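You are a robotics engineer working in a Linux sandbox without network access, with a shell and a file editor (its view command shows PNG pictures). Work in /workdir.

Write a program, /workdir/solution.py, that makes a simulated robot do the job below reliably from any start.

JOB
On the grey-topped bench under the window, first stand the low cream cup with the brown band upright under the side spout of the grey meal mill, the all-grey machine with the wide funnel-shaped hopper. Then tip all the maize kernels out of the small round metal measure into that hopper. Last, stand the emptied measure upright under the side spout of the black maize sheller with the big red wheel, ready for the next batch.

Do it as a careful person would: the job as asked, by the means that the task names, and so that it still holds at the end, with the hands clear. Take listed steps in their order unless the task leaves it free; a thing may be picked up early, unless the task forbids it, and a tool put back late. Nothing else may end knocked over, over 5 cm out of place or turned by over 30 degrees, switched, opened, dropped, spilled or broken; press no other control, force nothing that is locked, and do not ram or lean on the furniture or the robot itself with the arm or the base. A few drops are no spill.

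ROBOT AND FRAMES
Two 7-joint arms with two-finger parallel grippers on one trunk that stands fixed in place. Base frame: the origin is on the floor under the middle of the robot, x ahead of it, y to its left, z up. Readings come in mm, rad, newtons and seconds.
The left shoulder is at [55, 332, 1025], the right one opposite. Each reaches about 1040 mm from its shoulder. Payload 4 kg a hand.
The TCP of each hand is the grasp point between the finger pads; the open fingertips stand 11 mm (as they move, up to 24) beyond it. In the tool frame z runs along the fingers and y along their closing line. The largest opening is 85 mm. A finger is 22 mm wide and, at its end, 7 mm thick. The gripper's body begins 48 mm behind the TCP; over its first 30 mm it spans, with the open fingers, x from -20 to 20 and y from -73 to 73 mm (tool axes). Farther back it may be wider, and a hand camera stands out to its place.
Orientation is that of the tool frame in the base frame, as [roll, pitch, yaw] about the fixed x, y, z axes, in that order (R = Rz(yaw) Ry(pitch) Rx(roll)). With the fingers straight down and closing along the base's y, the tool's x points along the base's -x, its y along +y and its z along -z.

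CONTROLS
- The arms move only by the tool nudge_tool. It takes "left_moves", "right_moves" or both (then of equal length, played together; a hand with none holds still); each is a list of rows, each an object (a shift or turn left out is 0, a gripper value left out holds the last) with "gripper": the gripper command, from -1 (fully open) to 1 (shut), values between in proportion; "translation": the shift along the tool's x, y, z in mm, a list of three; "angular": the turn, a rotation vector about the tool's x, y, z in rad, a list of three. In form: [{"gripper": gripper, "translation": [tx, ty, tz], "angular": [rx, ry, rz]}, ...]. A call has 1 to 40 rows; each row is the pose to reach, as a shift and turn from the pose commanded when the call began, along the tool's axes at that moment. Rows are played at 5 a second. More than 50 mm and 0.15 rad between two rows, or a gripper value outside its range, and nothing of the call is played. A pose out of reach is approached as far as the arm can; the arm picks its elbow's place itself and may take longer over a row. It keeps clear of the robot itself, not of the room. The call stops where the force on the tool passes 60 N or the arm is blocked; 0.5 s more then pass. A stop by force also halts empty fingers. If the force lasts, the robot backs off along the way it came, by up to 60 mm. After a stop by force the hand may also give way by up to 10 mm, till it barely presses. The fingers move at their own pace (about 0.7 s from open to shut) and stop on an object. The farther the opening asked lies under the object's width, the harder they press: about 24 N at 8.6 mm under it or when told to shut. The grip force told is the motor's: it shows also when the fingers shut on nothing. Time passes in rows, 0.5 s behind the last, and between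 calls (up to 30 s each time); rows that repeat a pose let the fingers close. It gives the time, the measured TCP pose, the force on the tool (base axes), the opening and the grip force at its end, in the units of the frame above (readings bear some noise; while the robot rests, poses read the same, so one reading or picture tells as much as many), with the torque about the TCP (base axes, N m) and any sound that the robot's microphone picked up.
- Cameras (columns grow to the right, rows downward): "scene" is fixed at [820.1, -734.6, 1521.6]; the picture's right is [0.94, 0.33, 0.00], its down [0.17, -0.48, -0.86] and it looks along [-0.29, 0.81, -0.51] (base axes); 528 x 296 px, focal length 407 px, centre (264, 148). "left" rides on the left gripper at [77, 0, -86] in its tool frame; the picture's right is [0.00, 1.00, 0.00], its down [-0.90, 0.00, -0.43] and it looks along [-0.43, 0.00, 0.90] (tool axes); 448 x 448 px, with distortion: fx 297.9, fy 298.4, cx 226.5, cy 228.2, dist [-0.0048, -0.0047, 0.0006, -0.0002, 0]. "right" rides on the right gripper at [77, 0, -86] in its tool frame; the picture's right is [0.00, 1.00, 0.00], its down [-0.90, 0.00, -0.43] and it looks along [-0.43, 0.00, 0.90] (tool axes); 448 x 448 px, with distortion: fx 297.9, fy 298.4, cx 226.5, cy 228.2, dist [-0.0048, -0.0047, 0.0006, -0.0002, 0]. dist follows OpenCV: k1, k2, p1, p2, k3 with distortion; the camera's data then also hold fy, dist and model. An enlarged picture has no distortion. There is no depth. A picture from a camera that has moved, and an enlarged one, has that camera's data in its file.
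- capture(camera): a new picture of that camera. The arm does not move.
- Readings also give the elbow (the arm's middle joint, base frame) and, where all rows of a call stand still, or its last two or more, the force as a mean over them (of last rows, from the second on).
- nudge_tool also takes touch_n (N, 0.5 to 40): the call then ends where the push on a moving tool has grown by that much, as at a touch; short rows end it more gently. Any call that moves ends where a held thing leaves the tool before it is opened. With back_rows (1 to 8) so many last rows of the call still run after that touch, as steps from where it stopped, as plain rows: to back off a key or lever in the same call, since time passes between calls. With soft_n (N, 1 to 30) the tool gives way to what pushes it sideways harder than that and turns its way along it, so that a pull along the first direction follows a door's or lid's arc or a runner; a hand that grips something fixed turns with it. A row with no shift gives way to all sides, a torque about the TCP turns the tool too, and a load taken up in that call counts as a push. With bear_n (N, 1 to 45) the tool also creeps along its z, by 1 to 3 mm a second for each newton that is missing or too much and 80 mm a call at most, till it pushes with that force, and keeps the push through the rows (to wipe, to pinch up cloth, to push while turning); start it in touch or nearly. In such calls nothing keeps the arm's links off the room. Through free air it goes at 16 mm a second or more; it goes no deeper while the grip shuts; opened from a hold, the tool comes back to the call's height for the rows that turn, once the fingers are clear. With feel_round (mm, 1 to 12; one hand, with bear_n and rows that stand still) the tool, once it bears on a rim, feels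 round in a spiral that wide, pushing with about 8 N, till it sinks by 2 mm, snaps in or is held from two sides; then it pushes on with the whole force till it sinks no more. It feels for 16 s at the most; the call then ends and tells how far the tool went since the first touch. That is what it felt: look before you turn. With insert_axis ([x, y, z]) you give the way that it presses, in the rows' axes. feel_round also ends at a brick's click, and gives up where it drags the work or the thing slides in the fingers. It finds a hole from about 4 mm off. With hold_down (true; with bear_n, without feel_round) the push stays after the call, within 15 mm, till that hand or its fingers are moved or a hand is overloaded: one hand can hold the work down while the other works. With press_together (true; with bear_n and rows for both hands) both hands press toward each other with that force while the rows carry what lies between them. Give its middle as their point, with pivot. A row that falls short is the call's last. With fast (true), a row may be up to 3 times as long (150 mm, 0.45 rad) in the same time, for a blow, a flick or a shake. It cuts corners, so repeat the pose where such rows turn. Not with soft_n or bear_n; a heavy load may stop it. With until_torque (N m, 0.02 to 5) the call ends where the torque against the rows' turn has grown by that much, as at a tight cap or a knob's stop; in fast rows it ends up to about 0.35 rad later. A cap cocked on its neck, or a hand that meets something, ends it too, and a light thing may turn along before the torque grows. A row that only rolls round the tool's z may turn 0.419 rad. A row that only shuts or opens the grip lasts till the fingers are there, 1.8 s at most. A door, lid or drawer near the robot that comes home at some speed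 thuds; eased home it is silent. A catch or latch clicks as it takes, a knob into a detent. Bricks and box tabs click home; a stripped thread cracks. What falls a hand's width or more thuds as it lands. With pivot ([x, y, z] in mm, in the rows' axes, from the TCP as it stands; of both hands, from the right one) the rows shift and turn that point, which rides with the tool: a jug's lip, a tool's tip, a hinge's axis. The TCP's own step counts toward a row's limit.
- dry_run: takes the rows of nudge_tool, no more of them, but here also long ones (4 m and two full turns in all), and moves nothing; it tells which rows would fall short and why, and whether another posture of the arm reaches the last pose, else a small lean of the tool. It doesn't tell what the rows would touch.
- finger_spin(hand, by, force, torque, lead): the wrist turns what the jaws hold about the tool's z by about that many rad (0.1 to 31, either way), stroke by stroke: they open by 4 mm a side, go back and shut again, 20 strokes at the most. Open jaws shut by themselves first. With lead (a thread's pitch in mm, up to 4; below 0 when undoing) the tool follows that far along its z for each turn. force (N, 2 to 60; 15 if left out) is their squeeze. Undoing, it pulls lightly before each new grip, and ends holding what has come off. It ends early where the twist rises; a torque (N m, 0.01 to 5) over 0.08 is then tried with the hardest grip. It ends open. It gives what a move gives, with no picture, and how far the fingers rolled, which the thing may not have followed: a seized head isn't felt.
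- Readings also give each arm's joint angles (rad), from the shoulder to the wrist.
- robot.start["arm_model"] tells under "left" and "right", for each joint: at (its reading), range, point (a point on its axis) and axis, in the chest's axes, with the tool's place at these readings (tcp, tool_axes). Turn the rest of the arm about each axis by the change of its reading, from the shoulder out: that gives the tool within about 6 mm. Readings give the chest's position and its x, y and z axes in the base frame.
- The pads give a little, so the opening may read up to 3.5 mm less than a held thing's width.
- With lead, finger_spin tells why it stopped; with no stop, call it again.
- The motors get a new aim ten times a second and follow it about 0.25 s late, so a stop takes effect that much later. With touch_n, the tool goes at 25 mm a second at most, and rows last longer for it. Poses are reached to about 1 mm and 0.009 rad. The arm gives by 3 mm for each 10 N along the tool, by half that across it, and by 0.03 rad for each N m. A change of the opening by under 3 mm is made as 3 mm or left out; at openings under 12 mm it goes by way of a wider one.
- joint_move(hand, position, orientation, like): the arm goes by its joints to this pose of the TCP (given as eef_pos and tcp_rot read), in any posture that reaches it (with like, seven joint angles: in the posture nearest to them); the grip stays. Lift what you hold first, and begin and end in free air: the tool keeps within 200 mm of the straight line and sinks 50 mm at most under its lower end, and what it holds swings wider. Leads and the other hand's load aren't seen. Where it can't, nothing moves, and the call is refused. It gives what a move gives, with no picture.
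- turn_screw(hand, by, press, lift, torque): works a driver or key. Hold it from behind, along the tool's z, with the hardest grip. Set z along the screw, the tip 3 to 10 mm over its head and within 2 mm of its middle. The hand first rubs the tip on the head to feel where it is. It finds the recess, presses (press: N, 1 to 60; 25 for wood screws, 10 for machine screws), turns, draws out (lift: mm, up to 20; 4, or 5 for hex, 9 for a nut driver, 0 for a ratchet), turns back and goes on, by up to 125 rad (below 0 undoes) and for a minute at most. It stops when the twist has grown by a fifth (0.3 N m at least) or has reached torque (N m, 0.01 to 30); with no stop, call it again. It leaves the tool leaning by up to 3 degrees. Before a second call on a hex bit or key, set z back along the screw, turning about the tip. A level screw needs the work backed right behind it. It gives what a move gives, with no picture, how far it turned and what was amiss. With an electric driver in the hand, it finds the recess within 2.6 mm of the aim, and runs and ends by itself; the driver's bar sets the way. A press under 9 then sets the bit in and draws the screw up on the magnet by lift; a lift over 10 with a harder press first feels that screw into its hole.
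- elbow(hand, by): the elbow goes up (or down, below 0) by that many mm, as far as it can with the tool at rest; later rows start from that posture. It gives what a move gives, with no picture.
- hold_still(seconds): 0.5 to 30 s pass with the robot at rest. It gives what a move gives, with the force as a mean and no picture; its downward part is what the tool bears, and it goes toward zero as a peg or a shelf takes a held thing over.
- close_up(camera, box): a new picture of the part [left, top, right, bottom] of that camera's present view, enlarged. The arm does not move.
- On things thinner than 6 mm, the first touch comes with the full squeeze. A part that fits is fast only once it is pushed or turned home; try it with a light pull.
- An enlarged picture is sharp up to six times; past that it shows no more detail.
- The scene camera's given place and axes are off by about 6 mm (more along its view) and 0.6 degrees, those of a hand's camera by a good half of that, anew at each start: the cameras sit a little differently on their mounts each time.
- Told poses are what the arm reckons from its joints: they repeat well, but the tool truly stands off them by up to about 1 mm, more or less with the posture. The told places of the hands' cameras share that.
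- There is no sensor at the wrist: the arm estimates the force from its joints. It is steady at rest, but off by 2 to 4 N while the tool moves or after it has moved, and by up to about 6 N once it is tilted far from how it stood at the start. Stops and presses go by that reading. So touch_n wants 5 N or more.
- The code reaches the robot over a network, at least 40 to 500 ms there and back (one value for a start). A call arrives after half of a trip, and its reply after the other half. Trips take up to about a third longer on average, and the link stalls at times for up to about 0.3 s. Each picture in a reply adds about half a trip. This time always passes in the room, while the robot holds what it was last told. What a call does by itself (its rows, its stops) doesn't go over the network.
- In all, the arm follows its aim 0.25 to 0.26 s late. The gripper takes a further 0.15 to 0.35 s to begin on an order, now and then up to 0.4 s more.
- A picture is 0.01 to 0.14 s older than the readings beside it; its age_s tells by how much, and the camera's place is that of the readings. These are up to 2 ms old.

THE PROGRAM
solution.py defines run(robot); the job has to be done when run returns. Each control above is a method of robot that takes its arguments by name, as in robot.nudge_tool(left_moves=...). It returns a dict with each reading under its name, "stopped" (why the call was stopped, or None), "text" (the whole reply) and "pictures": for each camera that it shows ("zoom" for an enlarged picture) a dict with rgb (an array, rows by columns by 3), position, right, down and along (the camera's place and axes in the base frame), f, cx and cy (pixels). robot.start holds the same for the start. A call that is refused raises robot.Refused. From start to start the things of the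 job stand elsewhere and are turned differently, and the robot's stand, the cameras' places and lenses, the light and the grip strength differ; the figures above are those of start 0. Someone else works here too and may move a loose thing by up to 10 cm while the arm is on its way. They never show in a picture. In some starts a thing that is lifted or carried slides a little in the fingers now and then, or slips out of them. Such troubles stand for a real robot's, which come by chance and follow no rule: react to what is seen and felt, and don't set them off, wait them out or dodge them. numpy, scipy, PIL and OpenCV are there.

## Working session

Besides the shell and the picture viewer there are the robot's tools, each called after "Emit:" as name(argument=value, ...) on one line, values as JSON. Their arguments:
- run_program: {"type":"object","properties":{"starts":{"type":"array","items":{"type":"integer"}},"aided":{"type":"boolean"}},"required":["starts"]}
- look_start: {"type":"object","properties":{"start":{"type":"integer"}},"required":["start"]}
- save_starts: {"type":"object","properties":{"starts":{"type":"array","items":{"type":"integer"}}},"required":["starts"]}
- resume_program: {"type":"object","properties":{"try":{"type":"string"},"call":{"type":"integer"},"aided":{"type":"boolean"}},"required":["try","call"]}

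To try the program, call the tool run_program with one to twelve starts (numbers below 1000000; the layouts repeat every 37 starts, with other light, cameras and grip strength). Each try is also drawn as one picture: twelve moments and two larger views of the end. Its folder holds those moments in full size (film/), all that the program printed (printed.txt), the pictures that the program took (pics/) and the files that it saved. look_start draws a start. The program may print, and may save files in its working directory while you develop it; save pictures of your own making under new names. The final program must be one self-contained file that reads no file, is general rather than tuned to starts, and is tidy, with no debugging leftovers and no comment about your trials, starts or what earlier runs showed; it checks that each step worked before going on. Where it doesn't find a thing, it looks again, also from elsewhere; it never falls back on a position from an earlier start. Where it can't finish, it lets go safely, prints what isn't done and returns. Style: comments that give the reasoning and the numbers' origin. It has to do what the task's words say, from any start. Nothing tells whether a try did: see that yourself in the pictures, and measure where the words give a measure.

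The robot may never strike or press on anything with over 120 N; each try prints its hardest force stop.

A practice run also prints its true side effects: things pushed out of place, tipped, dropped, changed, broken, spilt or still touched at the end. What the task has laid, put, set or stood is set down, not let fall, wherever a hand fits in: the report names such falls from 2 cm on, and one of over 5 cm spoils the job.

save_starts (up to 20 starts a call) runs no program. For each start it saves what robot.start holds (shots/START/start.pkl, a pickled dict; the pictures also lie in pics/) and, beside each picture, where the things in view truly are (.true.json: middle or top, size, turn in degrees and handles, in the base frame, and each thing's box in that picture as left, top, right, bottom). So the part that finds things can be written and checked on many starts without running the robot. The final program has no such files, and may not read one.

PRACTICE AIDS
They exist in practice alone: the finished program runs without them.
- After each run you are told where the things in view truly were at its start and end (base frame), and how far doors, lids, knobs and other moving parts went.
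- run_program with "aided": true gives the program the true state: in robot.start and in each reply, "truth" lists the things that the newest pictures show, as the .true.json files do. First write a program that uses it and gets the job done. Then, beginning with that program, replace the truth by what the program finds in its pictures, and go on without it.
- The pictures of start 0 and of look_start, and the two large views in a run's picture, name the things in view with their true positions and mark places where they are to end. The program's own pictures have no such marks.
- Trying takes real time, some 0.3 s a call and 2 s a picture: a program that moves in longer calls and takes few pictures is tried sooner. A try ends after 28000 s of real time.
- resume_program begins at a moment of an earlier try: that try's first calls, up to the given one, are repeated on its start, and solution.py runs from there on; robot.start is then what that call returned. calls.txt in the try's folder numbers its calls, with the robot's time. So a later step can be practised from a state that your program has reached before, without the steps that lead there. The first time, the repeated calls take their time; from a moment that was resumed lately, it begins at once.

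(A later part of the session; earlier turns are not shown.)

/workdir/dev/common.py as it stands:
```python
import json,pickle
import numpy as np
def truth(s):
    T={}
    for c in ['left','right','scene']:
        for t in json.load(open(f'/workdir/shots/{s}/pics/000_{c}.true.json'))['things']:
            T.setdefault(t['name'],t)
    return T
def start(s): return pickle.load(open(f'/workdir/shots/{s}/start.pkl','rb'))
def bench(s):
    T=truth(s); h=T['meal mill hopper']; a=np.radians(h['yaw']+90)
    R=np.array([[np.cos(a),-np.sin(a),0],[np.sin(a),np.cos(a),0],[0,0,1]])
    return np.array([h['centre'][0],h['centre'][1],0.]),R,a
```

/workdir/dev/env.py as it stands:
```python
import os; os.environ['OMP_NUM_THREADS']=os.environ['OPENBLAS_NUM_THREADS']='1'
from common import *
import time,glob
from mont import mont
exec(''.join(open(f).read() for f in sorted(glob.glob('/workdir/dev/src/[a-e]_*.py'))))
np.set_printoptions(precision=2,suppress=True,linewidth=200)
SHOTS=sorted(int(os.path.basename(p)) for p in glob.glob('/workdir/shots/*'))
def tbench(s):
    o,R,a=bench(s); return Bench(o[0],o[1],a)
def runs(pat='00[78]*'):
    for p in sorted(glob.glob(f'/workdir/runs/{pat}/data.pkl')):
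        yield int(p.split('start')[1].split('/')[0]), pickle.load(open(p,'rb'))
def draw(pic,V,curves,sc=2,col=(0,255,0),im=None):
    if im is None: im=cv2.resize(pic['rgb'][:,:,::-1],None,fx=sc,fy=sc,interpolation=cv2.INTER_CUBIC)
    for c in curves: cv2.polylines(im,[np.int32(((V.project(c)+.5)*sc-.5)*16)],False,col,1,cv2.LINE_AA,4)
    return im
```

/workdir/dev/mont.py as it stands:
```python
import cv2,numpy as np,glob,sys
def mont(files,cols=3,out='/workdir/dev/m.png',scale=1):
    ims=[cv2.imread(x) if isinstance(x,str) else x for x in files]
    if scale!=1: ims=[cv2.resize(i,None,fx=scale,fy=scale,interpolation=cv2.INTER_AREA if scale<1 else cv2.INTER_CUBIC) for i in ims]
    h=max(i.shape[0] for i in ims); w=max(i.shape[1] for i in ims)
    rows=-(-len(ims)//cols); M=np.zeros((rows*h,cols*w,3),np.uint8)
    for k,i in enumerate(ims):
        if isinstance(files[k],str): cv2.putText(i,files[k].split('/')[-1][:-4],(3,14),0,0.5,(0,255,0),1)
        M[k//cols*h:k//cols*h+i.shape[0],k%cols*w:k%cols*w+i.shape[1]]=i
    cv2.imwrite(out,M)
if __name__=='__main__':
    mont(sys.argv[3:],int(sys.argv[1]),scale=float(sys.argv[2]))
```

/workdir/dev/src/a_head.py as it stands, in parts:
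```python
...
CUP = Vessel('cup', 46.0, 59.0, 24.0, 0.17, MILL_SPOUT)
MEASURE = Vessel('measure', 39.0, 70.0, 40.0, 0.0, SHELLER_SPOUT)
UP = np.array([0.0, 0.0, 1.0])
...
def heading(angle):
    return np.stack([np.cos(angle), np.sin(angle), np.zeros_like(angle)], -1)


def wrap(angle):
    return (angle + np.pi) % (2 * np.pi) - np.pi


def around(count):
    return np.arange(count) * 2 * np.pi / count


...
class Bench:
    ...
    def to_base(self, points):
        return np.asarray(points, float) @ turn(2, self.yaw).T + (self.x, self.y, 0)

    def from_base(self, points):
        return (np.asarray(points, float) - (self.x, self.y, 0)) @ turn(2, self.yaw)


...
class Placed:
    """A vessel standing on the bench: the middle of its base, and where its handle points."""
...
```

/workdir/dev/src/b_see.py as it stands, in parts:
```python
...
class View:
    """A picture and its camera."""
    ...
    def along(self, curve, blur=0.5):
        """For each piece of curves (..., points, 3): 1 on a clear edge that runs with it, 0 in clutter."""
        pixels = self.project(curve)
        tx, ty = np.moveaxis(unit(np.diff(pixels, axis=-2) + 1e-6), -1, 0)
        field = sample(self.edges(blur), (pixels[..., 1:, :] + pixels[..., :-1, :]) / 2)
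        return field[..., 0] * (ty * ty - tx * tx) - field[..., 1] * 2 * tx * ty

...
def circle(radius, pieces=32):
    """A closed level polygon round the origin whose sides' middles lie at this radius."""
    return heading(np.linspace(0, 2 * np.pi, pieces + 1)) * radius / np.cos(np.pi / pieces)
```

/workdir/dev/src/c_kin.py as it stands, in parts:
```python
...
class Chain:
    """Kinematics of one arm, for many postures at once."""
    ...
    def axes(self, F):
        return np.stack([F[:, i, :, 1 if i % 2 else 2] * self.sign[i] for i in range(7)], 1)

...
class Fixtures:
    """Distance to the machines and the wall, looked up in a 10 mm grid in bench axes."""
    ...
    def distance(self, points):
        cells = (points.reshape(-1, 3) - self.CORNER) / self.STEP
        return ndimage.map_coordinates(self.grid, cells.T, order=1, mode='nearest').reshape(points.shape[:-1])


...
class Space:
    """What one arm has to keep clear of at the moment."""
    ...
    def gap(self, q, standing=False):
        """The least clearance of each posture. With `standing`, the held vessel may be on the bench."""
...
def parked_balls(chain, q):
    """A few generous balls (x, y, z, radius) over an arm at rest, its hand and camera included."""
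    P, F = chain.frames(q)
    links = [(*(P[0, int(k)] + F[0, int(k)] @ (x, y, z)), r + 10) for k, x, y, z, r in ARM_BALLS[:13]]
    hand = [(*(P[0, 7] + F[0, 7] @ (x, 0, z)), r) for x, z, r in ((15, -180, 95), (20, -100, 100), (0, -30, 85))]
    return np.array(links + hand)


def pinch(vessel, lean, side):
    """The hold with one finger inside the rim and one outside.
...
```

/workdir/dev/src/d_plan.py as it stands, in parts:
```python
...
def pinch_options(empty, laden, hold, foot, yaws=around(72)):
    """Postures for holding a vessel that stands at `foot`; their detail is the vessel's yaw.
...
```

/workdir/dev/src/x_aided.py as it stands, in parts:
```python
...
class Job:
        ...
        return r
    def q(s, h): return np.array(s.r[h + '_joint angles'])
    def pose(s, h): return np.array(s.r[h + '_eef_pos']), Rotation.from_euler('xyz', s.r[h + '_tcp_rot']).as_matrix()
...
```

View /workdir/dev/m.png

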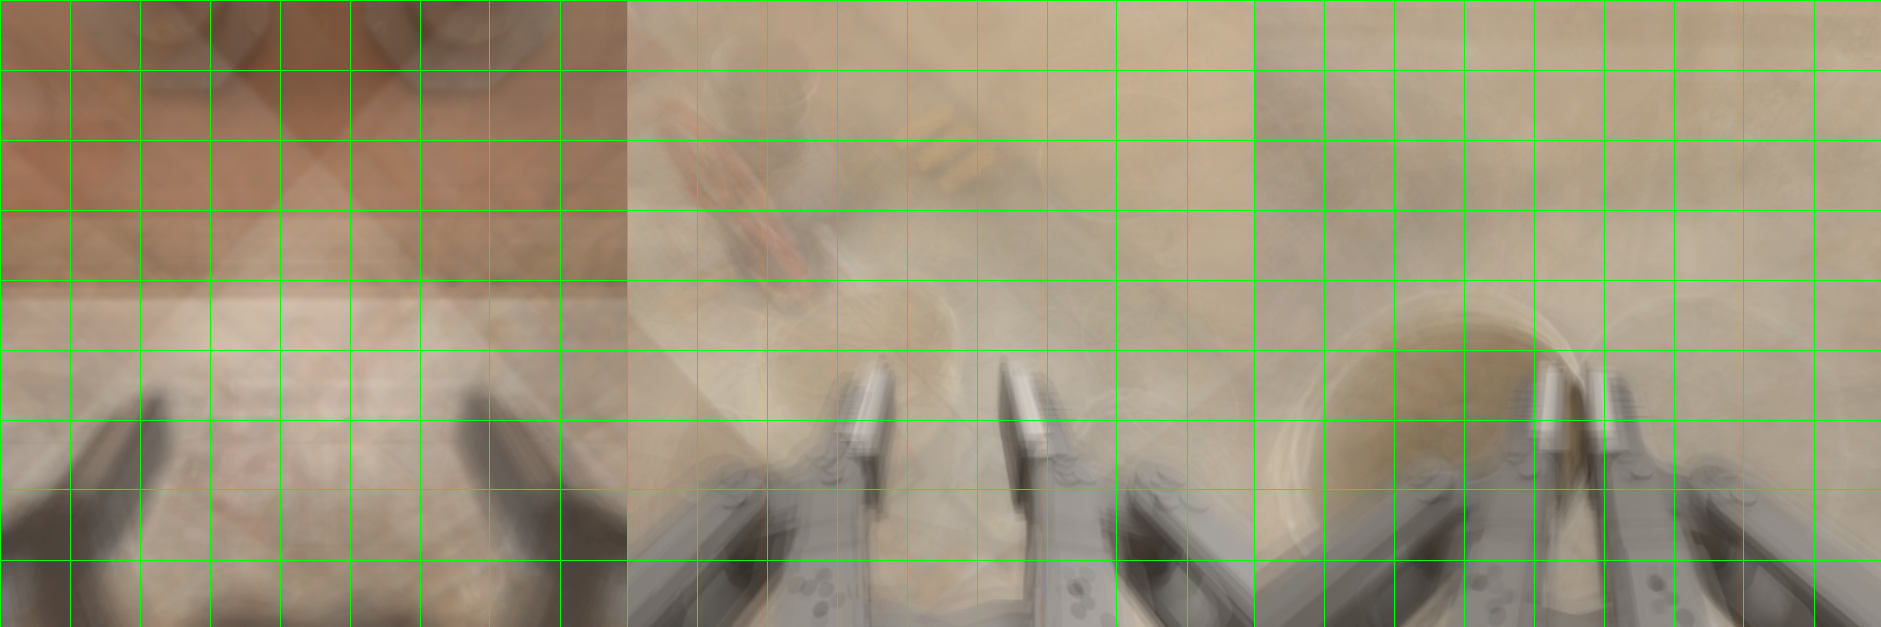

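```bash
cd /workdir/dev; cat > p5.py <<'E'
from env import *
FX=Fixtures()
def fingers(V,opening):
    poly=np.array([(-0.02,.07),(.11,.07),(.18,.29),(.44,.31),(.8,.6),(.8,1),(-.02,1)])+(opening/238-0.02,opening/1400)
    for s in (1,-1): cv2.fillPoly(V.clear,[np.int32(poly*(s,1)*V.focal+V.centre)],0)
def machines(V,B):
    h,w=V.clear.shape; rows,cols=np.mgrid[0:h:4,0:w:4]+1.5
    rays=np.dstack([(np.dstack([cols,rows])-V.centre)/V.focal,np.ones_like(rows)])@V.axes.T
    reach=(np.arange(880,1150,8)-V.eye[2])/np.minimum(rays[...,2:],-1e-3)
    d=FX.distance(B.from_base(V.eye+rays[:,:,None]*reach[...,None]))
    V.clear*=cv2.resize(np.float32(((d>0)|(reach<0)).all(-1)),(w,h))
def tr(T,v):
    if v is CUP:
        c=T.get('cider cup'); 
        if c is None: return None
        a=np.radians(c['yaw']); return np.array(c['centre'][:2]+[800])-15*heading(a)
    c=T.get('maize measure'); return None if c is None else np.array(c['centre'][:2]+[800.])
if __name__=='__main__':
  for s,d in runs():
    B=tbench(s); T={}
    for e in d:
        T.update(e['truth'])
        if not e['tag'].startswith(('survey','pre_','off_')): continue
        V=View(e['pic']); fingers(V,e['width']); machines(V,B); out=f"{s} {e['tag'][:6]:6}"
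        G=B.to_base(np.stack(np.broadcast_arrays(np.arange(-150,390,3.)[:,None],np.arange(-250,620,3.),800.),-1))
        for v in (CUP,MEASURE):
            t=tr(T,v); C=G[:,:,None]+circle(v.radius,24)+UP*v.height
            seen=V.at(V.clear,C[:,:,1:]).mean(-1); S=V.along(C,0.8).mean(-1)/np.maximum(seen,.6)
            dist=np.linalg.norm(G-t,axis=-1); k=np.unravel_index(np.where(dist<14,S,-9).argmax(),S.shape)
            if seen[k]<.3: out+=' |'+' '*60; continue
            inner=G[k]+np.r_[circle(v.radius*.85),circle(v.radius*.6)]+UP*v.height; outer=G[k]+circle(v.radius*1.7)+UP*v.height
            f=lambda P: np.median(V.at(V.colour,P)[V.at(V.clear,P)>.9],0)
            o=np.linalg.norm(G-tr(T,MEASURE if v is CUP else CUP),axis=-1)
            out+=f" | e{dist[k]:2.0f} v{seen[k]:.1f} s{S[k]:.2f} oth{S[o<30].max():.2f} f{S[(dist>40)&(o>40)].max():.2f} {f(inner)-f(outer)}"
        print(out)
E
python3 p5.py
```

```text
2 survey | e 2 v0.8 s0.75 oth0.53 f0.40 [0.12 0.08 0.13] | e 5 v1.0 s0.87 oth0.52 f0.38 [-0.67  0.22  0.34]
2 pre_cu | e 2 v0.8 s0.69 oth0.43 f0.21 [0.15 0.09 0.14] | e 6 v1.0 s0.77 oth0.50 f0.21 [-0.8   0.04  0.01]
13 survey | e 6 v1.0 s0.79 oth0.56 f0.39 [0.01 0.08 0.16] | e 9 v1.0 s0.81 oth0.57 f0.42 [-0.76  0.15  0.22]
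13 pre_cu | e 4 v0.8 s0.72 oth0.00 f0.39 [0.31 0.05 0.11] |                                                            
13 off_cu | e 5 v0.9 s0.77 oth0.51 f0.29 [0.02 0.1  0.19] | e13 v1.0 s0.08 oth0.51 f0.34 [-0.4  -0.01 -0.05]
13 survey |                                                             | e11 v1.0 s0.81 oth0.00 f0.39 [-0.75  0.17  0.27]
13 pre_me |                                                             | e 5 v0.9 s0.78 oth0.00 f0.26 [-1.02  0.21  0.32]
13 off_me |                                                             |                                                            
13 survey |                                                             | e 6 v1.0 s0.70 oth0.00 f0.37 [-0.44 -0.02 -0.01]
2 survey | e 2 v0.8 s0.74 oth0.51 f0.36 [0.09 0.07 0.13] | e 5 v1.0 s0.87 oth0.53 f0.42 [-0.7   0.23  0.34]
2 pre_cu | e 2 v0.8 s0.77 oth0.49 f0.25 [0.28 0.08 0.13] | e 6 v1.0 s0.83 oth0.41 f0.26 [-0.83  0.03 -0.02]
2 off_cu | e 3 v0.8 s0.67 oth0.00 f0.34 [-0.03  0.11  0.18] |                                                            
2 survey |                                                             | e 5 v1.0 s0.88 oth0.00 f0.38 [-0.67  0.22  0.33]
2 pre_me |                                                             | e 1 v0.9 s0.87 oth0.00 f0.20 [-1.25  0.25  0.29]
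2 off_me |                                                             | e 2 v0.8 s0.66 oth0.00 f0.33 [-0.58  0.02 -0.01]
2 survey |                                                             | e 5 v0.6 s0.80 oth0.00 f0.38 [-0.83  0.04  0.02]
23 survey | e10 v1.0 s0.64 oth0.47 f0.42 [0.24 0.06 0.11] | e 6 v1.0 s0.89 oth0.51 f0.40 [-1.22  0.3   0.66]
23 pre_cu | e12 v0.9 s0.46 oth0.00 f0.28 [0.16 0.04 0.08] |                                                            
23 off_cu | e12 v0.9 s0.46 oth0.00 f0.37 [0.01 0.13 0.21] |                                                            
23 survey |                                                             | e 6 v1.0 s0.88 oth0.00 f0.39 [-1.12  0.3   0.64]
23 pre_me |                                                             | e10 v0.9 s0.59 oth0.00 f0.48 [-0.76  0.22  0.39]
23 off_me |                                                             | e10 v0.9 s0.47 oth0.00 f0.35 [-0.62  0.03  0.01]
23 survey |                                                             | e 5 v0.8 s0.82 oth0.00 f0.40 [-0.61  0.03  0.  ]
27 survey | e 7 v1.0 s0.77 oth0.49 f0.45 [0.1  0.08 0.16] | e 7 v1.0 s0.82 oth0.59 f0.58 [-0.97  0.27  0.39]
27 pre_cu | e 3 v0.8 s0.70 oth0.00 f0.37 [0.44 0.04 0.11] |                                                            
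27 off_cu | e 3 v0.7 s0.54 oth0.00 f0.22 [0.08 0.04 0.12] |                                                            
27 survey | e14 v0.4 s0.33 oth0.43 f0.39 [-0.15  0.13  0.15] | e 7 v1.0 s0.83 oth0.35 f0.54 [-0.98  0.26  0.38]
27 pre_me |                                                             | e 4 v0.9 s0.76 oth0.00 f0.49 [-0.91  0.26  0.47]
27 off_me |                                                             | e 4 v0.9 s0.82 oth0.00 f0.37 [-0.33 -0.01 -0.02]
27 survey | e14 v0.4 s0.36 oth0.45 f0.39 [-0.14  0.13  0.18] | e 5 v0.4 s0.63 oth0.36 f0.48 [-0.97  0.06  0.04]
29 survey | e 3 v1.0 s0.77 oth0.46 f0.36 [0.3  0.06 0.1 ] | e 1 v1.0 s0.89 oth0.54 f0.46 [-0.88  0.27  0.42]
29 pre_cu | e 3 v0.8 s0.64 oth0.00 f0.21 [-0.37  0.06  0.1 ] |                                                            
3 survey | e 6 v1.0 s0.65 oth0.44 f0.44 [0.23 0.04 0.1 ] | e 5 v1.0 s0.87 oth0.47 f0.40 [-0.84  0.28  0.63]
3 pre_cu | e 6 v0.9 s0.63 oth0.00 f0.31 [0.13 0.05 0.1 ] |                                                            
3 off_cu | e 2 v0.7 s0.72 oth0.00 f0.29 [0.17 0.01 0.1 ] |                                                            
3 survey |                                                             | e 5 v1.0 s0.88 oth0.00 f0.42 [-0.89  0.28  0.56]
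3 pre_me |                                                             | e 2 v0.9 s0.83 oth0.00 f0.49 [-0.87  0.23  0.35]
5 survey | e 4 v1.0 s0.79 oth0.51 f0.43 [0.25 0.06 0.13] | e 3 v1.0 s0.90 oth0.51 f0.39 [-1.1   0.31  0.51]
5 pre_cu | e 4 v0.9 s0.59 oth0.00 f0.44 [0.28 0.07 0.12] |                                                            
5 off_cu | e 2 v0.9 s0.80 oth0.00 f0.26 [-0.06  0.11  0.21] |                                                            
5 survey |                                                             | e 7 v1.0 s0.88 oth0.00 f0.44 [-1.2   0.33  0.64]
5 pre_me |                                                             | e 6 v0.9 s0.71 oth0.00 f0.40 [-0.86  0.24  0.41]
5 off_me |                                                             | e 6 v0.9 s0.66 oth0.00 f0.39 [-0.76  0.02  0.01]
5 survey |                                                             | e 7 v0.8 s0.88 oth0.00 f0.43 [-0.82  0.04  0.02]
8 survey | e 8 v1.0 s0.77 oth0.50 f0.41 [0.19 0.09 0.17] | e 7 v1.0 s0.86 oth0.55 f0.40 [-0.73  0.22  0.4 ]
8 pre_cu | e 8 v0.8 s0.83 oth0.44 f0.39 [0.3  0.09 0.1 ] | e13 v1.0 s0.73 oth0.51 f0.41 [-0.67  0.08  0.06]
8 off_cu |                                                             | e 2 v0.4 s0.03 oth0.00 f0.34 [-0.09 -0.16 -0.22]
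8 survey | e 9 v1.0 s0.76 oth0.56 f0.39 [0.21 0.09 0.16] | e 7 v1.0 s0.83 oth0.53 f0.43 [-0.69  0.2   0.32]
8 pre_me |                                                             | e 6 v0.8 s0.78 oth0.13 f0.32 [-0.87  0.23  0.49]
8 off_me | e 9 v0.4 s0.48 oth0.36 f0.35 [0.21 0.09 0.18] | e 4 v0.7 s0.73 oth0.50 f0.36 [-0.52  0.05  0.03]
8 survey | e 9 v1.0 s0.78 oth0.39 f0.38 [0.18 0.1  0.17] | e 4 v0.8 s0.75 oth0.52 f0.42 [-0.46 -0.01 -0.09]
```

```bash
cd /workdir/dev; cat > p6.py <<'E'
from env import *
ims=[]
for s,h in ((0,'left'),(23,'left'),(3,'right'),(27,'right'),(13,'left'),(8,'left')):
    st=start(s); pic=st['pictures'][h]; V=View(pic); p=np.array(st[h+'_eef_pos']); R=Rotation.from_euler('xyz',st[h+'_tcp_rot']).as_matrix()
    C=[]
    for sg in (1,-1):
        C+= [np.array([(11,42.5,-26),(11,42.5,11),(-11,42.5,11),(-11,42.5,-26)])*(1,sg,1),np.array([(11,42.5,11),(11,49.5,11),(11,49.5,-10)])*(1,sg,1)]
    pic=dict(pic,rgb=np.uint8(255*(pic['rgb']/255)**.6))
    im=draw(pic,V,[c@R.T+p for c in C],sc=4); ims.append(np.hstack([im[1040:1600,130:600],im[1040:1600,1200:1670]]))
mont(ims,2)
E
python3 p6.py
```

```text
(no output)
```

View /workdir/dev/m.png

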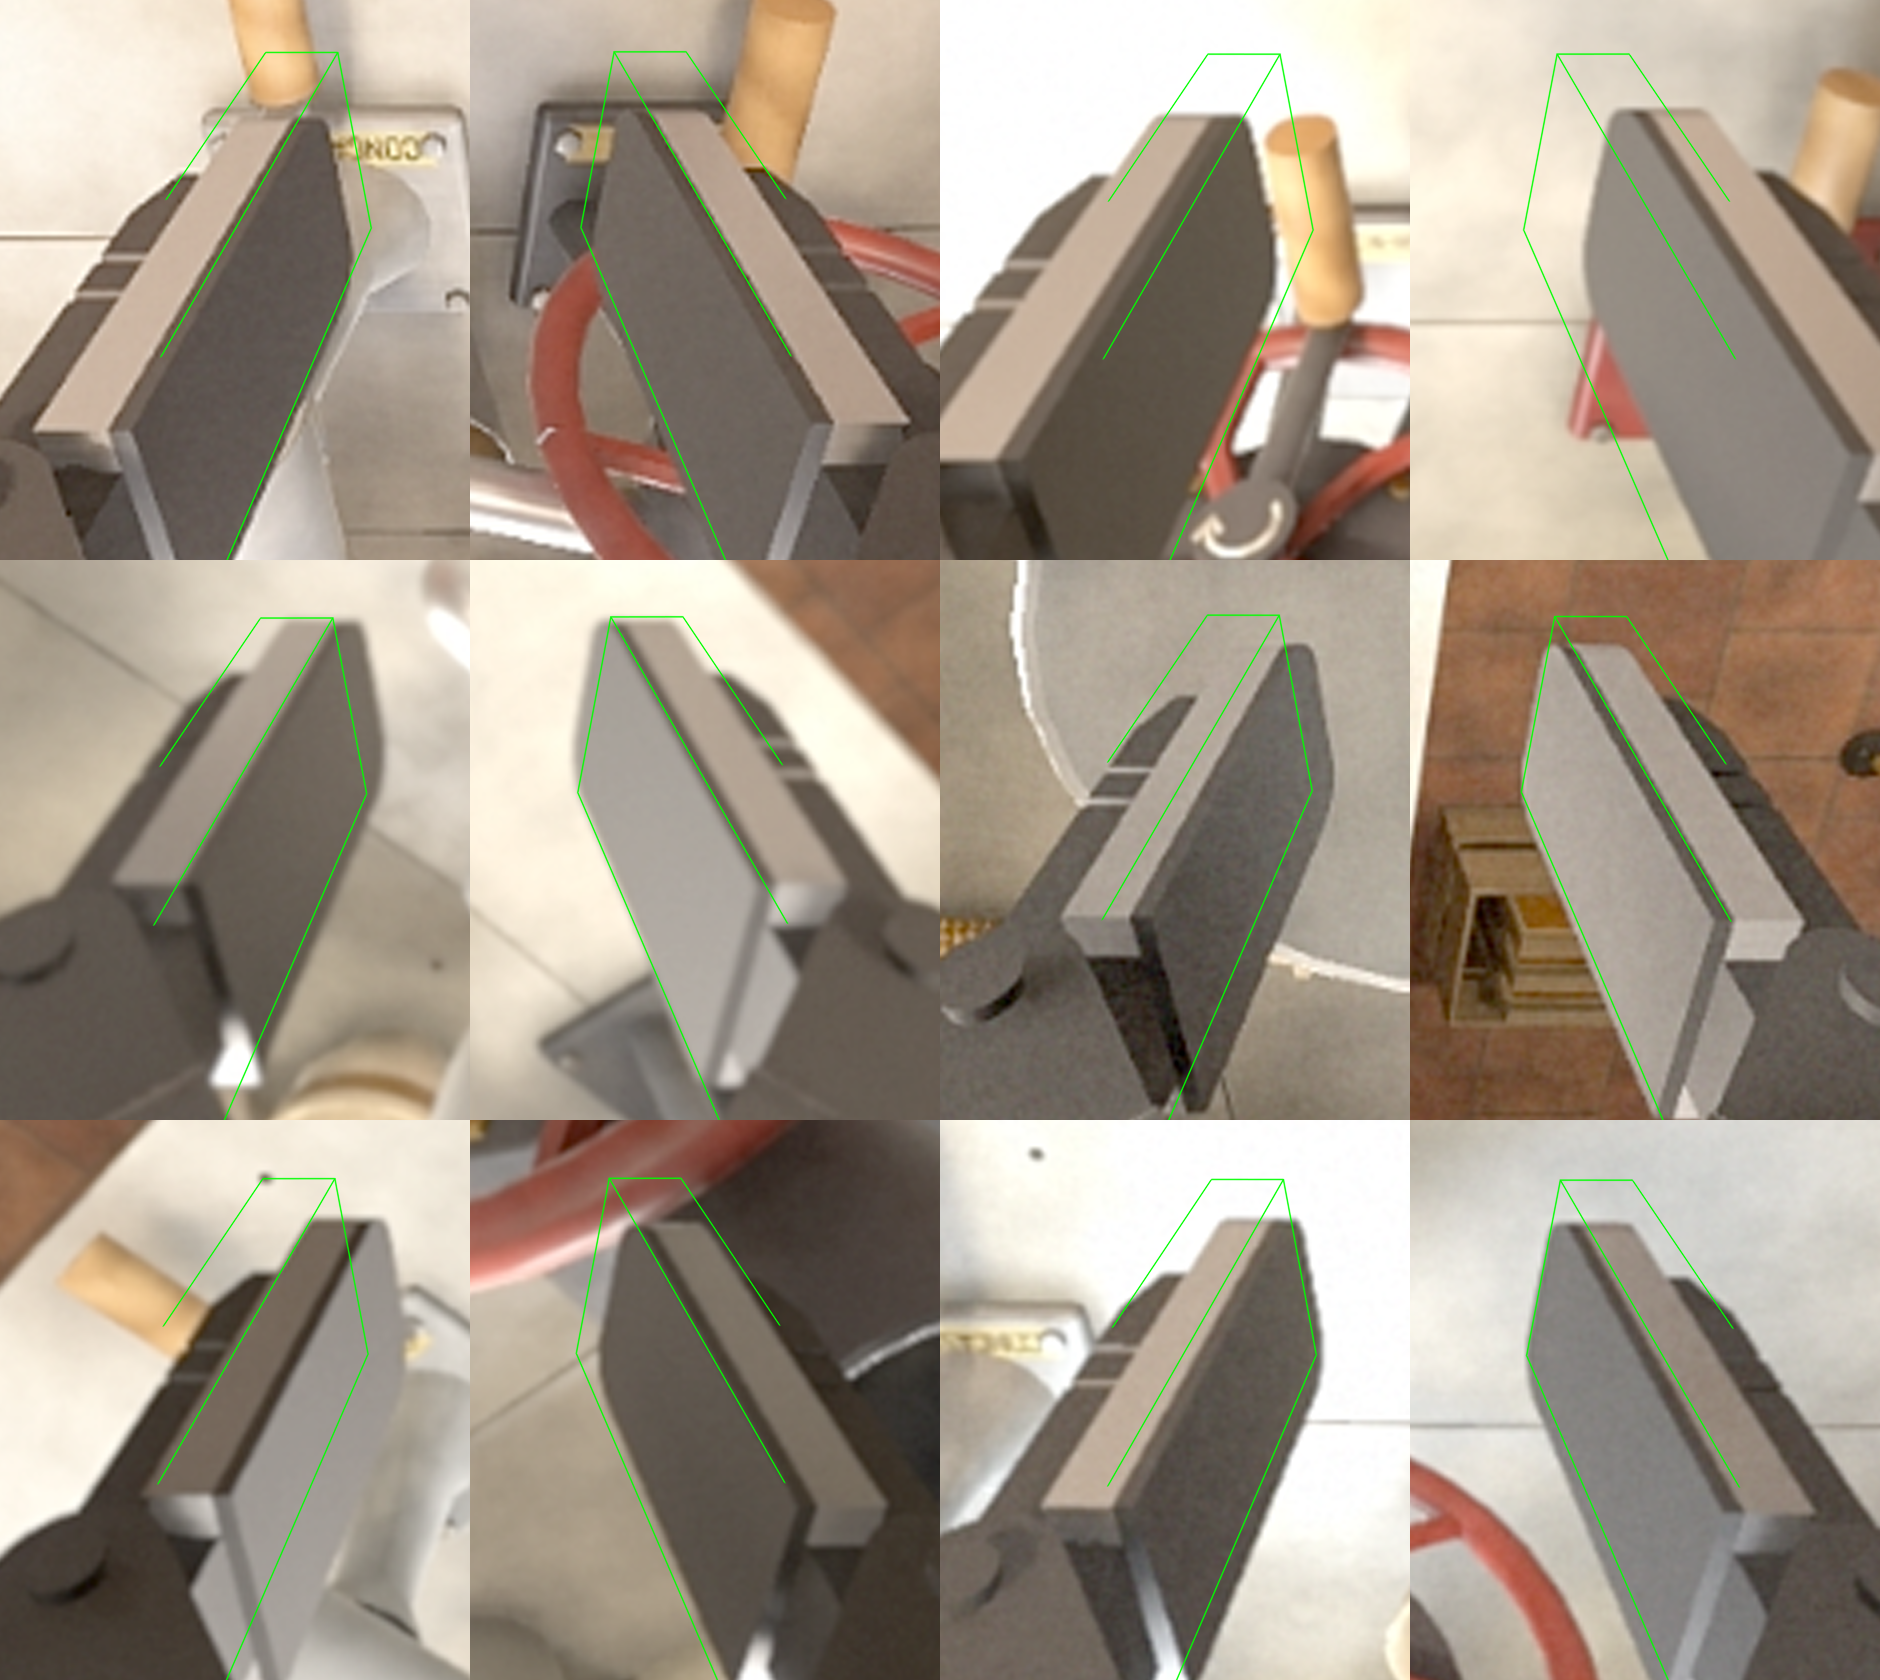

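```bash
cd /workdir/dev; cat >> src/b_see.py <<'E'


def climb(score, middle, spread, rounds=14, count=400):
    """The parameters near `middle` with the best score, by sampling round the best so far."""
    random = np.random.default_rng(0)
    middle, cover = np.array(middle, float), np.diag(np.square(spread, dtype=float))
    for _ in range(rounds):
        tries = random.multivariate_normal(middle, cover, count)
        best = tries[np.argsort(-score(tries))[:count // 10]]
        # The spread is taken about the old middle, so it doesn't shrink while the best still drift.
        cover = 0.7 * (best - middle).T @ (best - middle) / len(best) + 0.3 * cover
        middle = best.mean(0)
    return middle


def line(a, b, pieces):
    return np.linspace(a, b, pieces + 1)
E
cat > p7.py <<'E'
from env import *
def model(m):
    yi,yo,zt,zr,xt,xb=m
    C=[line((xt,yi,zr),(xt,yi,zt),8),line((xt,yo,zr),(xt,yo,zt),8),line((xt,yi,zt),(xt,yo,zt),8),line((xt,yi,zr),(xt,yo,zr),8),line((xt,yi,zt),(xb,yi,zt),8),line((xb,yi,zr),(xb,yi,zt),8)]
    return np.array([c*(1,s,1) for c in C for s in (1,-1)])
D=[]
for s in SHOTS[:40]:
  for h in ('left','right'):
    st=start(s); pic=st['pictures'][h]; V=View(pic); p=np.array(st[h+'_eef_pos']); R=Rotation.from_euler('xyz',st[h+'_tcp_rot']).as_matrix(); D.append((V,p,R,pic,s))
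m=np.array([42.5,50,7,-30,11,-11.])
for it in range(4):
    E=[]
    for V,p,R,_,_ in D:
        C=model(m); e=np.zeros(3)
        for blur,sp in ((2.5,5),(0.8,1)):
            e=climb(lambda T:V.along((C-T[:,None,None])@R.T+p,blur).mean((1,2)),e,[sp]*3,8,300)
        E.append((*e,V.along((C-e)@R.T+p,.8).mean()))
    E=np.array(E); mean=E[:,:3].mean(0); print('mean',mean,'sd',E[:,:3].std(0),'score',np.percentile(E[:,3],[0,10,50]))
    E[:,:3]-=mean*(1,0,1); m[[2,3]]-=mean[2]; m[[4,5]]-=mean[0]
    f=lambda x:-np.mean([V.along((model(x)-e[:3])@R.T+p,.8).mean() for (V,p,R,_,_),e in zip(D,E)])
    m=optimize.minimize(f,m,method='Nelder-Mead',options=dict(initial_simplex=m+np.r_[np.zeros((1,6)),np.eye(6)],xatol=.05,fatol=1e-4)).x; print(m)
print(np.mean([V.along((model(m)-e[:3])@R.T+p,.8).mean(1) for (V,p,R,_,_),e in zip(D,E)],0))
ims=[]
for k in np.argsort(E[:,3])[[0,1,2,3,20,60]]:
    V,p,R,pic,s=D[k]; print(s,E[k]); pic=dict(pic,rgb=np.uint8(255*(pic['rgb']/255)**.6))
    im=draw(pic,V,(model(m)-E[k,:3])@R.T+p,sc=3); ims.append(np.hstack([im[780:1260,60:450],im[780:1260,900:1290]]))
mont(ims,2)
E
python3 p7.py
```

```text
mean [ 0.28  0.35 -2.61] sd [3.08 2.02 3.83] score [0.37 0.47 0.53]
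[ 42.71  49.76   9.92 -27.17  10.5  -10.7 ]
mean [ 0.04  0.35 -0.19] sd [3.08 2.04 3.88] score [0.35 0.51 0.57]
[ 42.79  49.78  10.16 -26.89  10.39 -10.87]
mean [-0.07  0.31 -0.12] sd [2.94 2.   3.84] score [0.35 0.51 0.58]
[ 42.91  49.85  10.37 -26.61  10.33 -11.  ]
mean [ 0.01  0.31 -0.28] sd [2.95 2.01 3.85] score [0.34 0.52 0.58]
[ 43.08  50.    10.7  -26.    10.12 -11.39]
[0.57 0.62 0.78 0.77 0.57 0.54 0.12 0.19 0.57 0.51 0.84 0.82]
37 [ 5.73  3.66 -6.65  0.34]
10 [-2.16 -1.15 -2.68  0.47]
1 [ 2.82  0.61 -2.51  0.49]
0 [-2.03  1.76  2.32  0.49]
29 [-2.18  2.4  -0.37  0.54]
20 [-0.35  1.56  1.23  0.6 ]
```

View /workdir/dev/m.png

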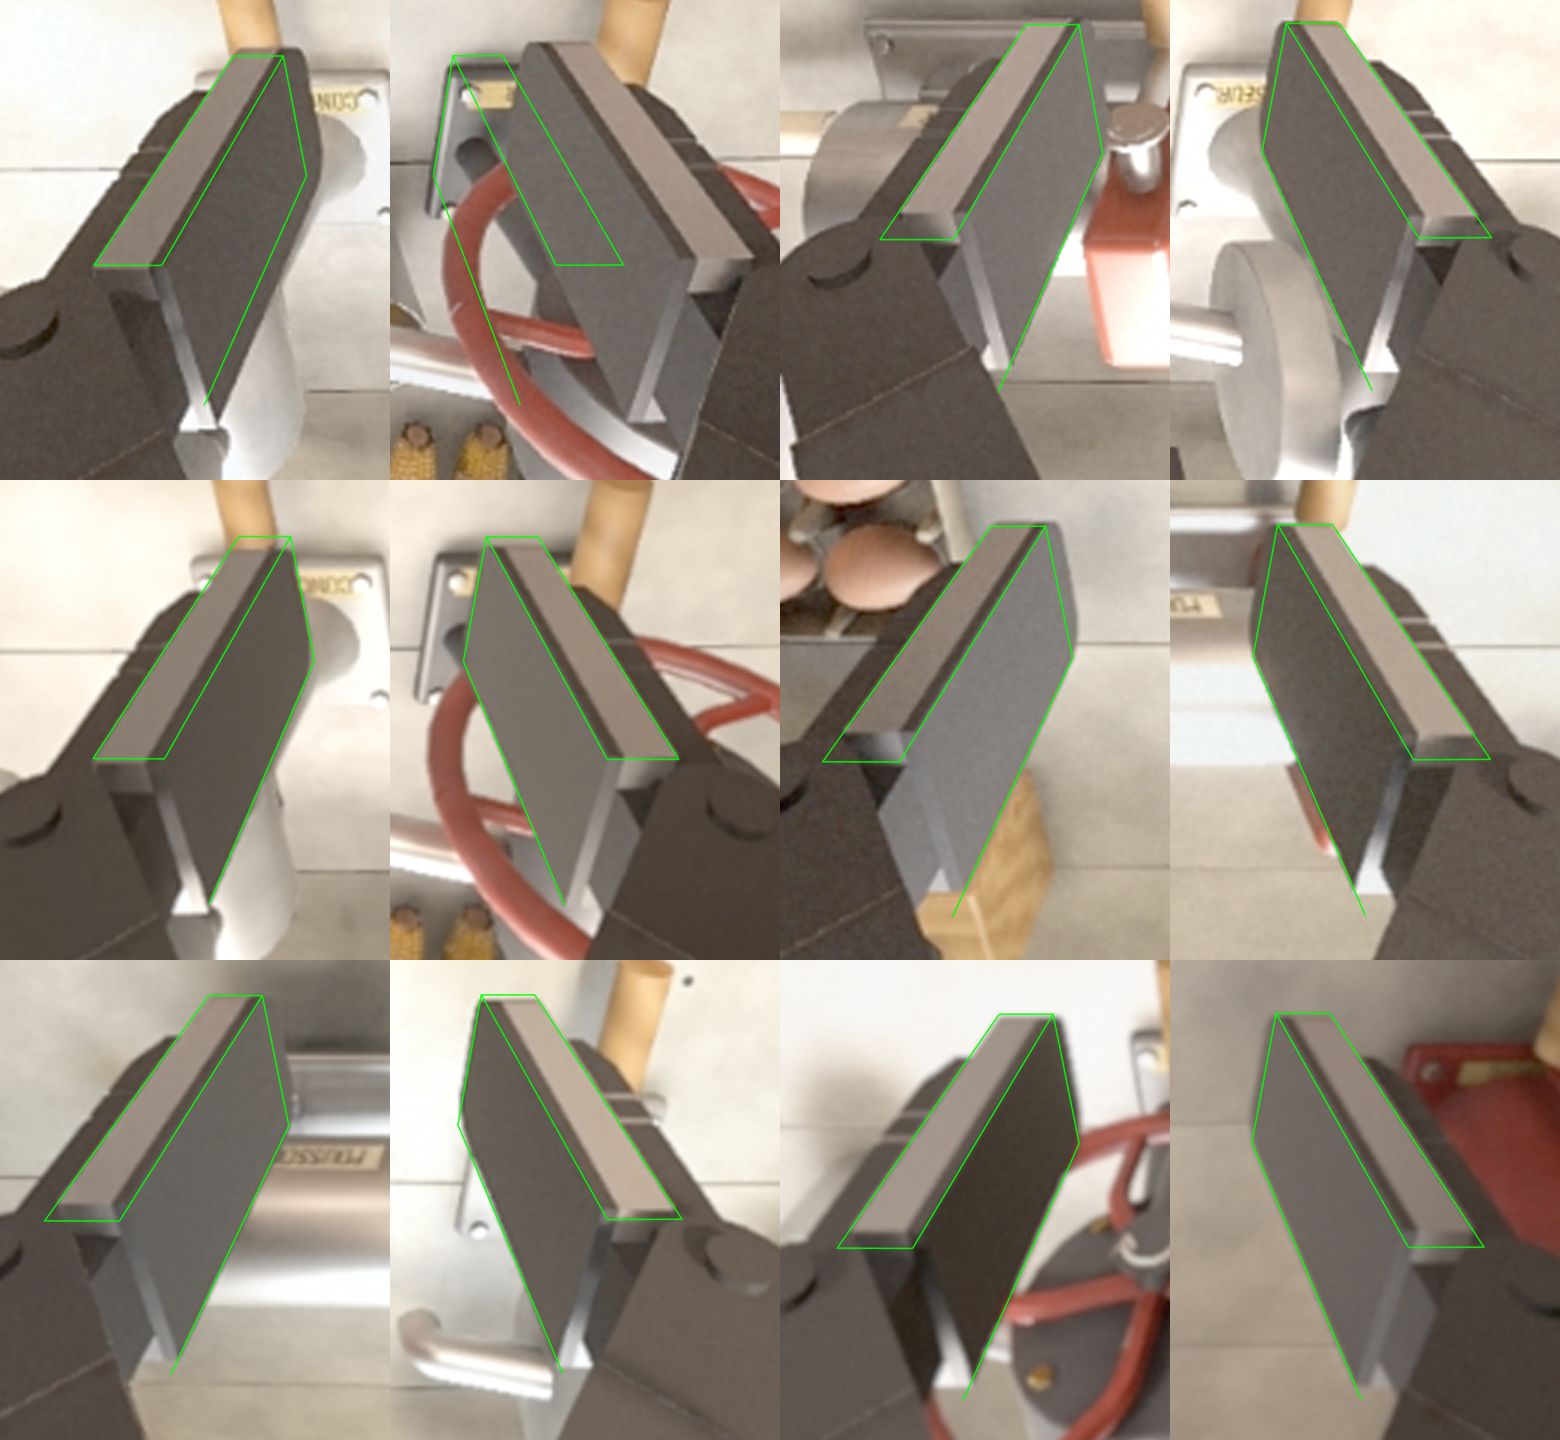

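```bash
cd /workdir/dev; cat > s5.py <<'E'
from env import *
from p5 import tr,FX
from multiprocessing import Pool
def world(s):
    st=start(s); T=truth(s); B=tbench(s); ch={h:Chain(st,h) for h in('left','right')}; q={h:np.array(st[h+'_joint angles']) for h in ch}
    cup=Placed(CUP,tr(T,CUP),np.radians(T['cider cup']['yaw'])); me=Placed(MEASURE,tr(T,MEASURE))
    def space(h,loose,H=None):
        o='left' if h=='right' else 'right'; return Space(ch[h],FX,B,loose,parked_balls(ch[o],q[o]),H)
    return B,ch,q,cup,me,space
def one(s):
    B,ch,q,cup,me,space=world(s); out=f"{s} yaw {np.degrees(B.yaw):.0f} sh {[B.from_base(ch[h].shoulder)[:2].round() for h in ch]} cup {B.from_base(cup.foot)[:2].round()} h{np.degrees(wrap(cup.handle-B.yaw)):.0f} me {B.from_base(me.foot)[:2].round()}\n"
    for thing,loose in ((cup,[me]),(cup,[]),(me,[])):
      for h in ch:
        row=''
        for side in (1,-1):
            for lean in np.radians([0,10,20,35,48,56,63,70,78]):
                H=pinch(thing.vessel,lean,side); yaws=around(72)
                if thing.handle is not None:
                    f=wrap(side*(thing.handle-yaws)-np.pi/2); yaws=yaws[(f<-.9)|(f>1.2)]
                a=pinch_options(space(h,loose),space(h,loose,H),H,thing.foot,yaws); b=pinch_options(space(h,loose),space(h,loose,H),H,B.to_base((*thing.vessel.spout,800)))
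                row+=f"{a.gap.max(initial=0):2.0f}/{b.gap.max(initial=0):<2.0f} ".replace(' 0/',' ./').replace('/0 ','/. ')
            row+='| '
        if any(c.isdigit() for c in row): out+=f"  {thing.vessel.name[:3]}{len(loose)} {h[0]} {row}\n"
    return out
if __name__=='__main__':
    for o in Pool(2).imap(one,[0,1,16,7,20,24,23,29,30]): print(o,end='')
E
python3 s5.py
```

```text
0 yaw 0 sh [array([-590.,  180.]), array([-590., -480.])] cup [257. 153.] h-67 me [ 89. 284.]
  cup1 l  ./.   ./.  34/.  35/.  36/11 30/15 24/15 19/15 11/7  |  ./.   ./.  34/.  35/.  36/9  10/13  ./16  ./15  ./7  | 
  cup1 r  ./.   ./.   ./.   ./.   ./11  ./15  ./15  ./15  ./7  |  ./.   ./.   ./.   ./.   ./12  ./13  ./16  ./15  ./7  | 
  cup0 l  ./.   ./.  34/.  35/.  36/11 30/15 24/15 30/15 11/7  |  ./.   ./.  34/.  35/.  36/9  10/13  ./16  ./15  ./7  | 
  cup0 r  ./.   ./.   ./.   ./.   ./11  ./15  ./15  ./15  ./7  |  ./.   ./.   ./.   ./.   ./12  ./13  ./16  ./15  ./7  | 
  mea0 l 18/.  16/.   7/.   7/.   ./11  ./13  ./14  ./15  ./14 | 20/.  21/.  20/.  18/.   ./11  ./14  ./15  ./16  ./14 | 
  mea0 r  ./.   ./.   ./.   ./.   ./11  ./13  ./14  ./15  ./14 |  ./.   ./.   ./.   ./.   ./11  ./14  ./15  ./16  ./14 | 
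1 yaw 0 sh [array([-590.,  180.]), array([-590., -480.])] cup [202. 120.] h76 me [ 76. 245.]
  cup1 l 31/.  33/.  33/.   ./.   ./11  ./15  ./15  ./15  ./7  | 31/.  33/.  34/.  35/.  30/9  19/13 19/16 28/15 11/7  | 
  cup1 r  ./.   ./.   ./.   ./.   ./11  ./15  ./15  ./15  ./7  |  ./.   ./.   ./.   ./.   ./12  ./13  ./16  ./15  ./7  | 
  cup0 l 31/.  33/.  34/.   ./.   ./11  ./15  ./15  ./15  ./7  | 31/.  33/.  34/.  35/.  31/9  19/13 19/16 28/15 11/7  | 
  cup0 r  ./.   ./.   ./.   ./.   ./11  ./15  ./15  ./15  ./7  |  ./.   ./.   ./.   ./.   ./12  ./13  ./16  ./15  ./7  | 
  mea0 l 34/.  22/.  18/.  13/.   ./11  ./13  ./14  ./15  ./14 | 34/.  29/.  34/.  12/.   ./11  ./14  ./15  ./16  8/14 | 
  mea0 r  ./.   ./.   ./.   ./.   ./11  ./13  ./14  ./15  ./14 |  ./.   ./.   ./.   ./.   ./11  ./14  ./15  ./16  8/14 | 
16 yaw 0 sh [array([-590.,  280.]), array([-590., -380.])] cup [230.  88.] h57 me [ 59. 255.]
  cup1 l  ./.   ./.  34/.   ./.   ./9   ./13  ./15  ./15  ./7  |  ./.   ./.  34/.  35/.  36/9  21/13 10/16 17/15 11/7  | 
  cup1 r  ./.   ./.   ./.   ./.   ./11  ./15 13/15 11/15  ./7  |  ./.   ./.   ./.   ./.  12/12 39/13 41/16 10/15  ./7  | 
  cup0 l  ./.   ./.  34/.   ./.   ./9   ./13  ./15  ./15  ./7  |  ./.   ./.  34/.  35/.  36/9  21/13 10/16 17/15 11/7  | 
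  cup0 r  ./.   ./.   ./.   ./.   ./11  ./15 13/15 11/15  ./7  |  ./.   ./.   ./.   ./.  12/12 39/13 41/16 10/15  ./7  | 
  mea0 l 19/.  14/.  12/.   ./.   ./11  ./13  ./14  ./15  ./14 | 18/.  11/.  18/.   ./.   ./11  ./14  ./15  ./16  ./14 | 
  mea0 r  ./.   ./.   ./.   ./.   ./11  ./13  ./14  ./15  ./14 |  ./.   ./.   ./.   ./.   ./11  ./14  ./15  ./16  ./14 | 
7 yaw 0 sh [array([-590.,  280.]), array([-590., -380.])] cup [154. 211.] h-107 me [139. 389.]
  cup1 l 31/.  33/.  34/.   ./.   ./9   ./13  ./15  ./15  ./7  | 31/.  31/.  20/.   ./.   ./9   ./13  ./16  ./15  ./7  | 
  cup1 r  ./.   ./.   ./.   ./.   ./11  ./15  ./15  ./15  ./7  |  ./.   ./.   ./.   ./.   ./12  ./13  ./16  ./15  ./7  | 
  cup0 l 31/.  33/.  34/.   ./.   ./9   ./13  ./15  ./15  ./7  | 31/.  31/.  20/.   ./.   ./9   ./13  ./16  ./15  ./7  | 
  cup0 r  ./.   ./.   ./.   ./.   ./11  ./15  ./15  ./15  ./7  |  ./.   ./.   ./.   ./.   ./12  ./13  ./16  ./15  ./7  | 
  mea0 l  ./.  18/.  28/.  16/.  12/11  ./13  ./14  ./15  ./14 |  ./.  37/.  37/.  34/.  35/11  ./14  ./15  ./16  ./14 | 
  mea0 r  ./.   ./.   ./.   ./.   ./11  ./13  ./14  ./15  ./14 |  ./.   ./.   ./.   ./.   ./11  ./14  ./15  ./16  ./14 | 
20 yaw 0 sh [array([-590.,  480.]), array([-590., -180.])] cup [363. 121.] h-180 me [ 74. 167.]
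  cup1 l  ./.   ./.   ./.   ./.   ./.   ./.   ./.   ./10  ./6  |  ./.   ./.   ./.   ./.   ./6   ./10  ./16  ./15  ./6  | 
  cup1 r  ./.   ./.   ./.   ./.   ./11  ./15  ./15  ./15  ./7  |  ./.   ./.   ./.   ./.   ./9   ./13  ./16  ./14  ./7  | 
  cup0 l  ./.   ./.   ./.   ./.   ./.   ./.   ./.   ./10  ./6  |  ./.   ./.   ./.   ./.   ./6   ./10  ./16  ./15  ./6  | 
  cup0 r  ./.   ./.   ./.   ./.   ./11  ./15  ./15  ./15  ./7  |  ./.   ./.   ./.   ./.   ./9   ./13  ./16  ./14  ./7  | 
  mea0 l 24/.  33/.  40/.  11/.  15/11 12/13 14/14 18/15 17/14 | 19/.  27/.  26/.  23/.  25/11 24/14 30/15 33/16 22/14 | 
  mea0 r  ./.  31/.  20/.  11/.  15/11 12/13 14/14 18/15 17/14 |  ./.  27/.  26/.  23/.  25/11 24/14 30/15 33/16 22/14 | 
24 yaw 0 sh [array([-590.,  380.]), array([-590., -280.])] cup [311. 188.] h83 me [119. 252.]
  cup1 l  ./.   ./.   ./.   ./.   ./.   ./6   ./15  ./15  ./6  |  ./.   ./.   ./.  35/.  36/8  37/13 26/16 30/15 11/7  | 
  cup1 r  ./.   ./.   ./.   ./.   ./11  ./15  ./15  ./15  ./7  |  ./.   ./.   ./.   ./.   ./12  ./13  ./16  ./15  ./6  | 
  cup0 l  ./.   ./.   ./.   ./.   ./.   ./6   ./15  ./15  ./6  |  ./.   ./.   ./.  35/.  36/8  37/13 26/16 30/15 11/7  | 
  cup0 r  ./.   ./.   ./.   ./.   ./11  ./15  ./15  ./15  ./7  |  ./.   ./.   ./.   ./.   ./12  ./13  ./16  ./15  ./6  | 
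  mea0 l 28/.  35/.  26/.   ./.  13/11 11/13  9/14  ./15  ./14 | 27/.  47/.  48/.  21/.   ./11  ./14  ./15  6/16 12/14 | 
  mea0 r  ./.   ./.   ./.   ./.   ./11  ./13  ./14  ./15  ./14 |  ./.   ./.   ./.  21/.   ./11  ./14  ./15  6/16 12/14 | 
23 yaw 0 sh [array([-640.,  530.]), array([-640., -130.])] cup [301. 128.] h70 me [128. 202.]
  cup1 l  ./.   ./.   ./.   ./.   ./.   ./.   ./.   ./.   ./.  |  ./.   ./.   ./.   ./.   ./.   ./.   ./10  ./15  ./6  | 
  cup1 r  ./.   ./.   ./.   ./.   ./11  ./15  ./15  ./15  ./7  |  ./.   ./.   ./.   ./.   ./9  20/13 10/16 13/15 11/7  | 
  cup0 l  ./.   ./.   ./.   ./.   ./.   ./.   ./.   ./.   ./.  |  ./.   ./.   ./.   ./.   ./.   ./.   ./10  ./15  ./6  | 
  cup0 r  ./.   ./.   ./.   ./.   ./11  ./15  ./15  ./15  ./7  |  ./.   ./.   ./.   ./.   ./9  20/13 33/16 30/15 11/7  | 
  mea0 l  ./.   ./.   ./.   ./.   ./11  ./13  ./14  ./15  ./14 |  ./.   ./.   ./.  37/.  25/11 18/14 17/15 24/16 22/14 | 
  mea0 r  ./.   ./.   ./.   ./.   ./11  ./13  ./14  ./15  ./14 |  ./.   ./.   ./.  37/.  25/11 18/14 17/15 24/16 22/14 | 
29 yaw 0 sh [array([-640.,  430.]), array([-640., -230.])] cup [279. 128.] h-2 me [111. 166.]
  cup1 l  ./.   ./.   ./.   ./.  15/.   ./.   ./7   ./12  ./6  |  ./.   ./.   ./.   ./.   6/8   ./13  ./16  ./15  ./6  | 
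  cup1 r  ./.   ./.   ./.   ./.   ./11  ./15  ./15  ./15  ./7  |  ./.   ./.   ./.   ./.   ./9   ./13  ./16  ./15  ./7  | 
  cup0 l  ./.   ./.   ./.   ./.  36/.  34/.  22/7  27/12 11/6  |  ./.   ./.   ./.   ./.  36/8  39/13 32/16 24/15 11/6  | 
  cup0 r  ./.   ./.   ./.   ./.   ./11  ./15  ./15 28/15  ./7  |  ./.   ./.   ./.   ./.   ./9   ./13  9/16 24/15 11/7  | 
  mea0 l  ./.   ./.  36/.   9/.  10/11  8/13  ./14  7/15 14/14 |  ./.   ./.  39/.  34/.  23/11 21/14 21/15 30/16 22/14 | 
  mea0 r  ./.   ./.   ./.   9/.  10/11  8/13  ./14  7/15 14/14 |  ./.   ./.   ./.  34/.  23/11 21/14 21/15 30/16 22/14 | 
30 yaw 45 sh [array([-374.,  141.]), array([-841., -326.])] cup [132.  67.] h-38 me [127. 371.]
  cup1 l 31/.  33/.  34/.  35/.  36/11 20/15  ./15  ./15  ./7  | 31/.  33/.  34/.  35/.  36/9  39/13 18/16  ./15  ./7  | 
  cup1 r  ./.   ./.   ./.   ./.   ./11  ./15  ./15  ./15  ./7  |  ./.   ./.   ./.   ./.   ./9   ./13  ./16  ./15  ./7  | 
  cup0 l 31/.  33/.  34/.  35/.  36/11 20/15  ./15  ./15  ./7  | 31/.  33/.  34/.  35/.  36/9  39/13 18/16  ./15  ./7  | 
  cup0 r  ./.   ./.   ./.   ./.   ./11  ./15  ./15  ./15  ./7  |  ./.   ./.   ./.   ./.   ./9   ./13  ./16  ./15  ./7  | 
  mea0 l 30/.  30/.  30/.  30/.  30/11 30/14 30/15 28/.   ./.  | 30/.  30/.  30/.  30/.  30/11 30/13 30/14 30/.  18/.  | 
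```

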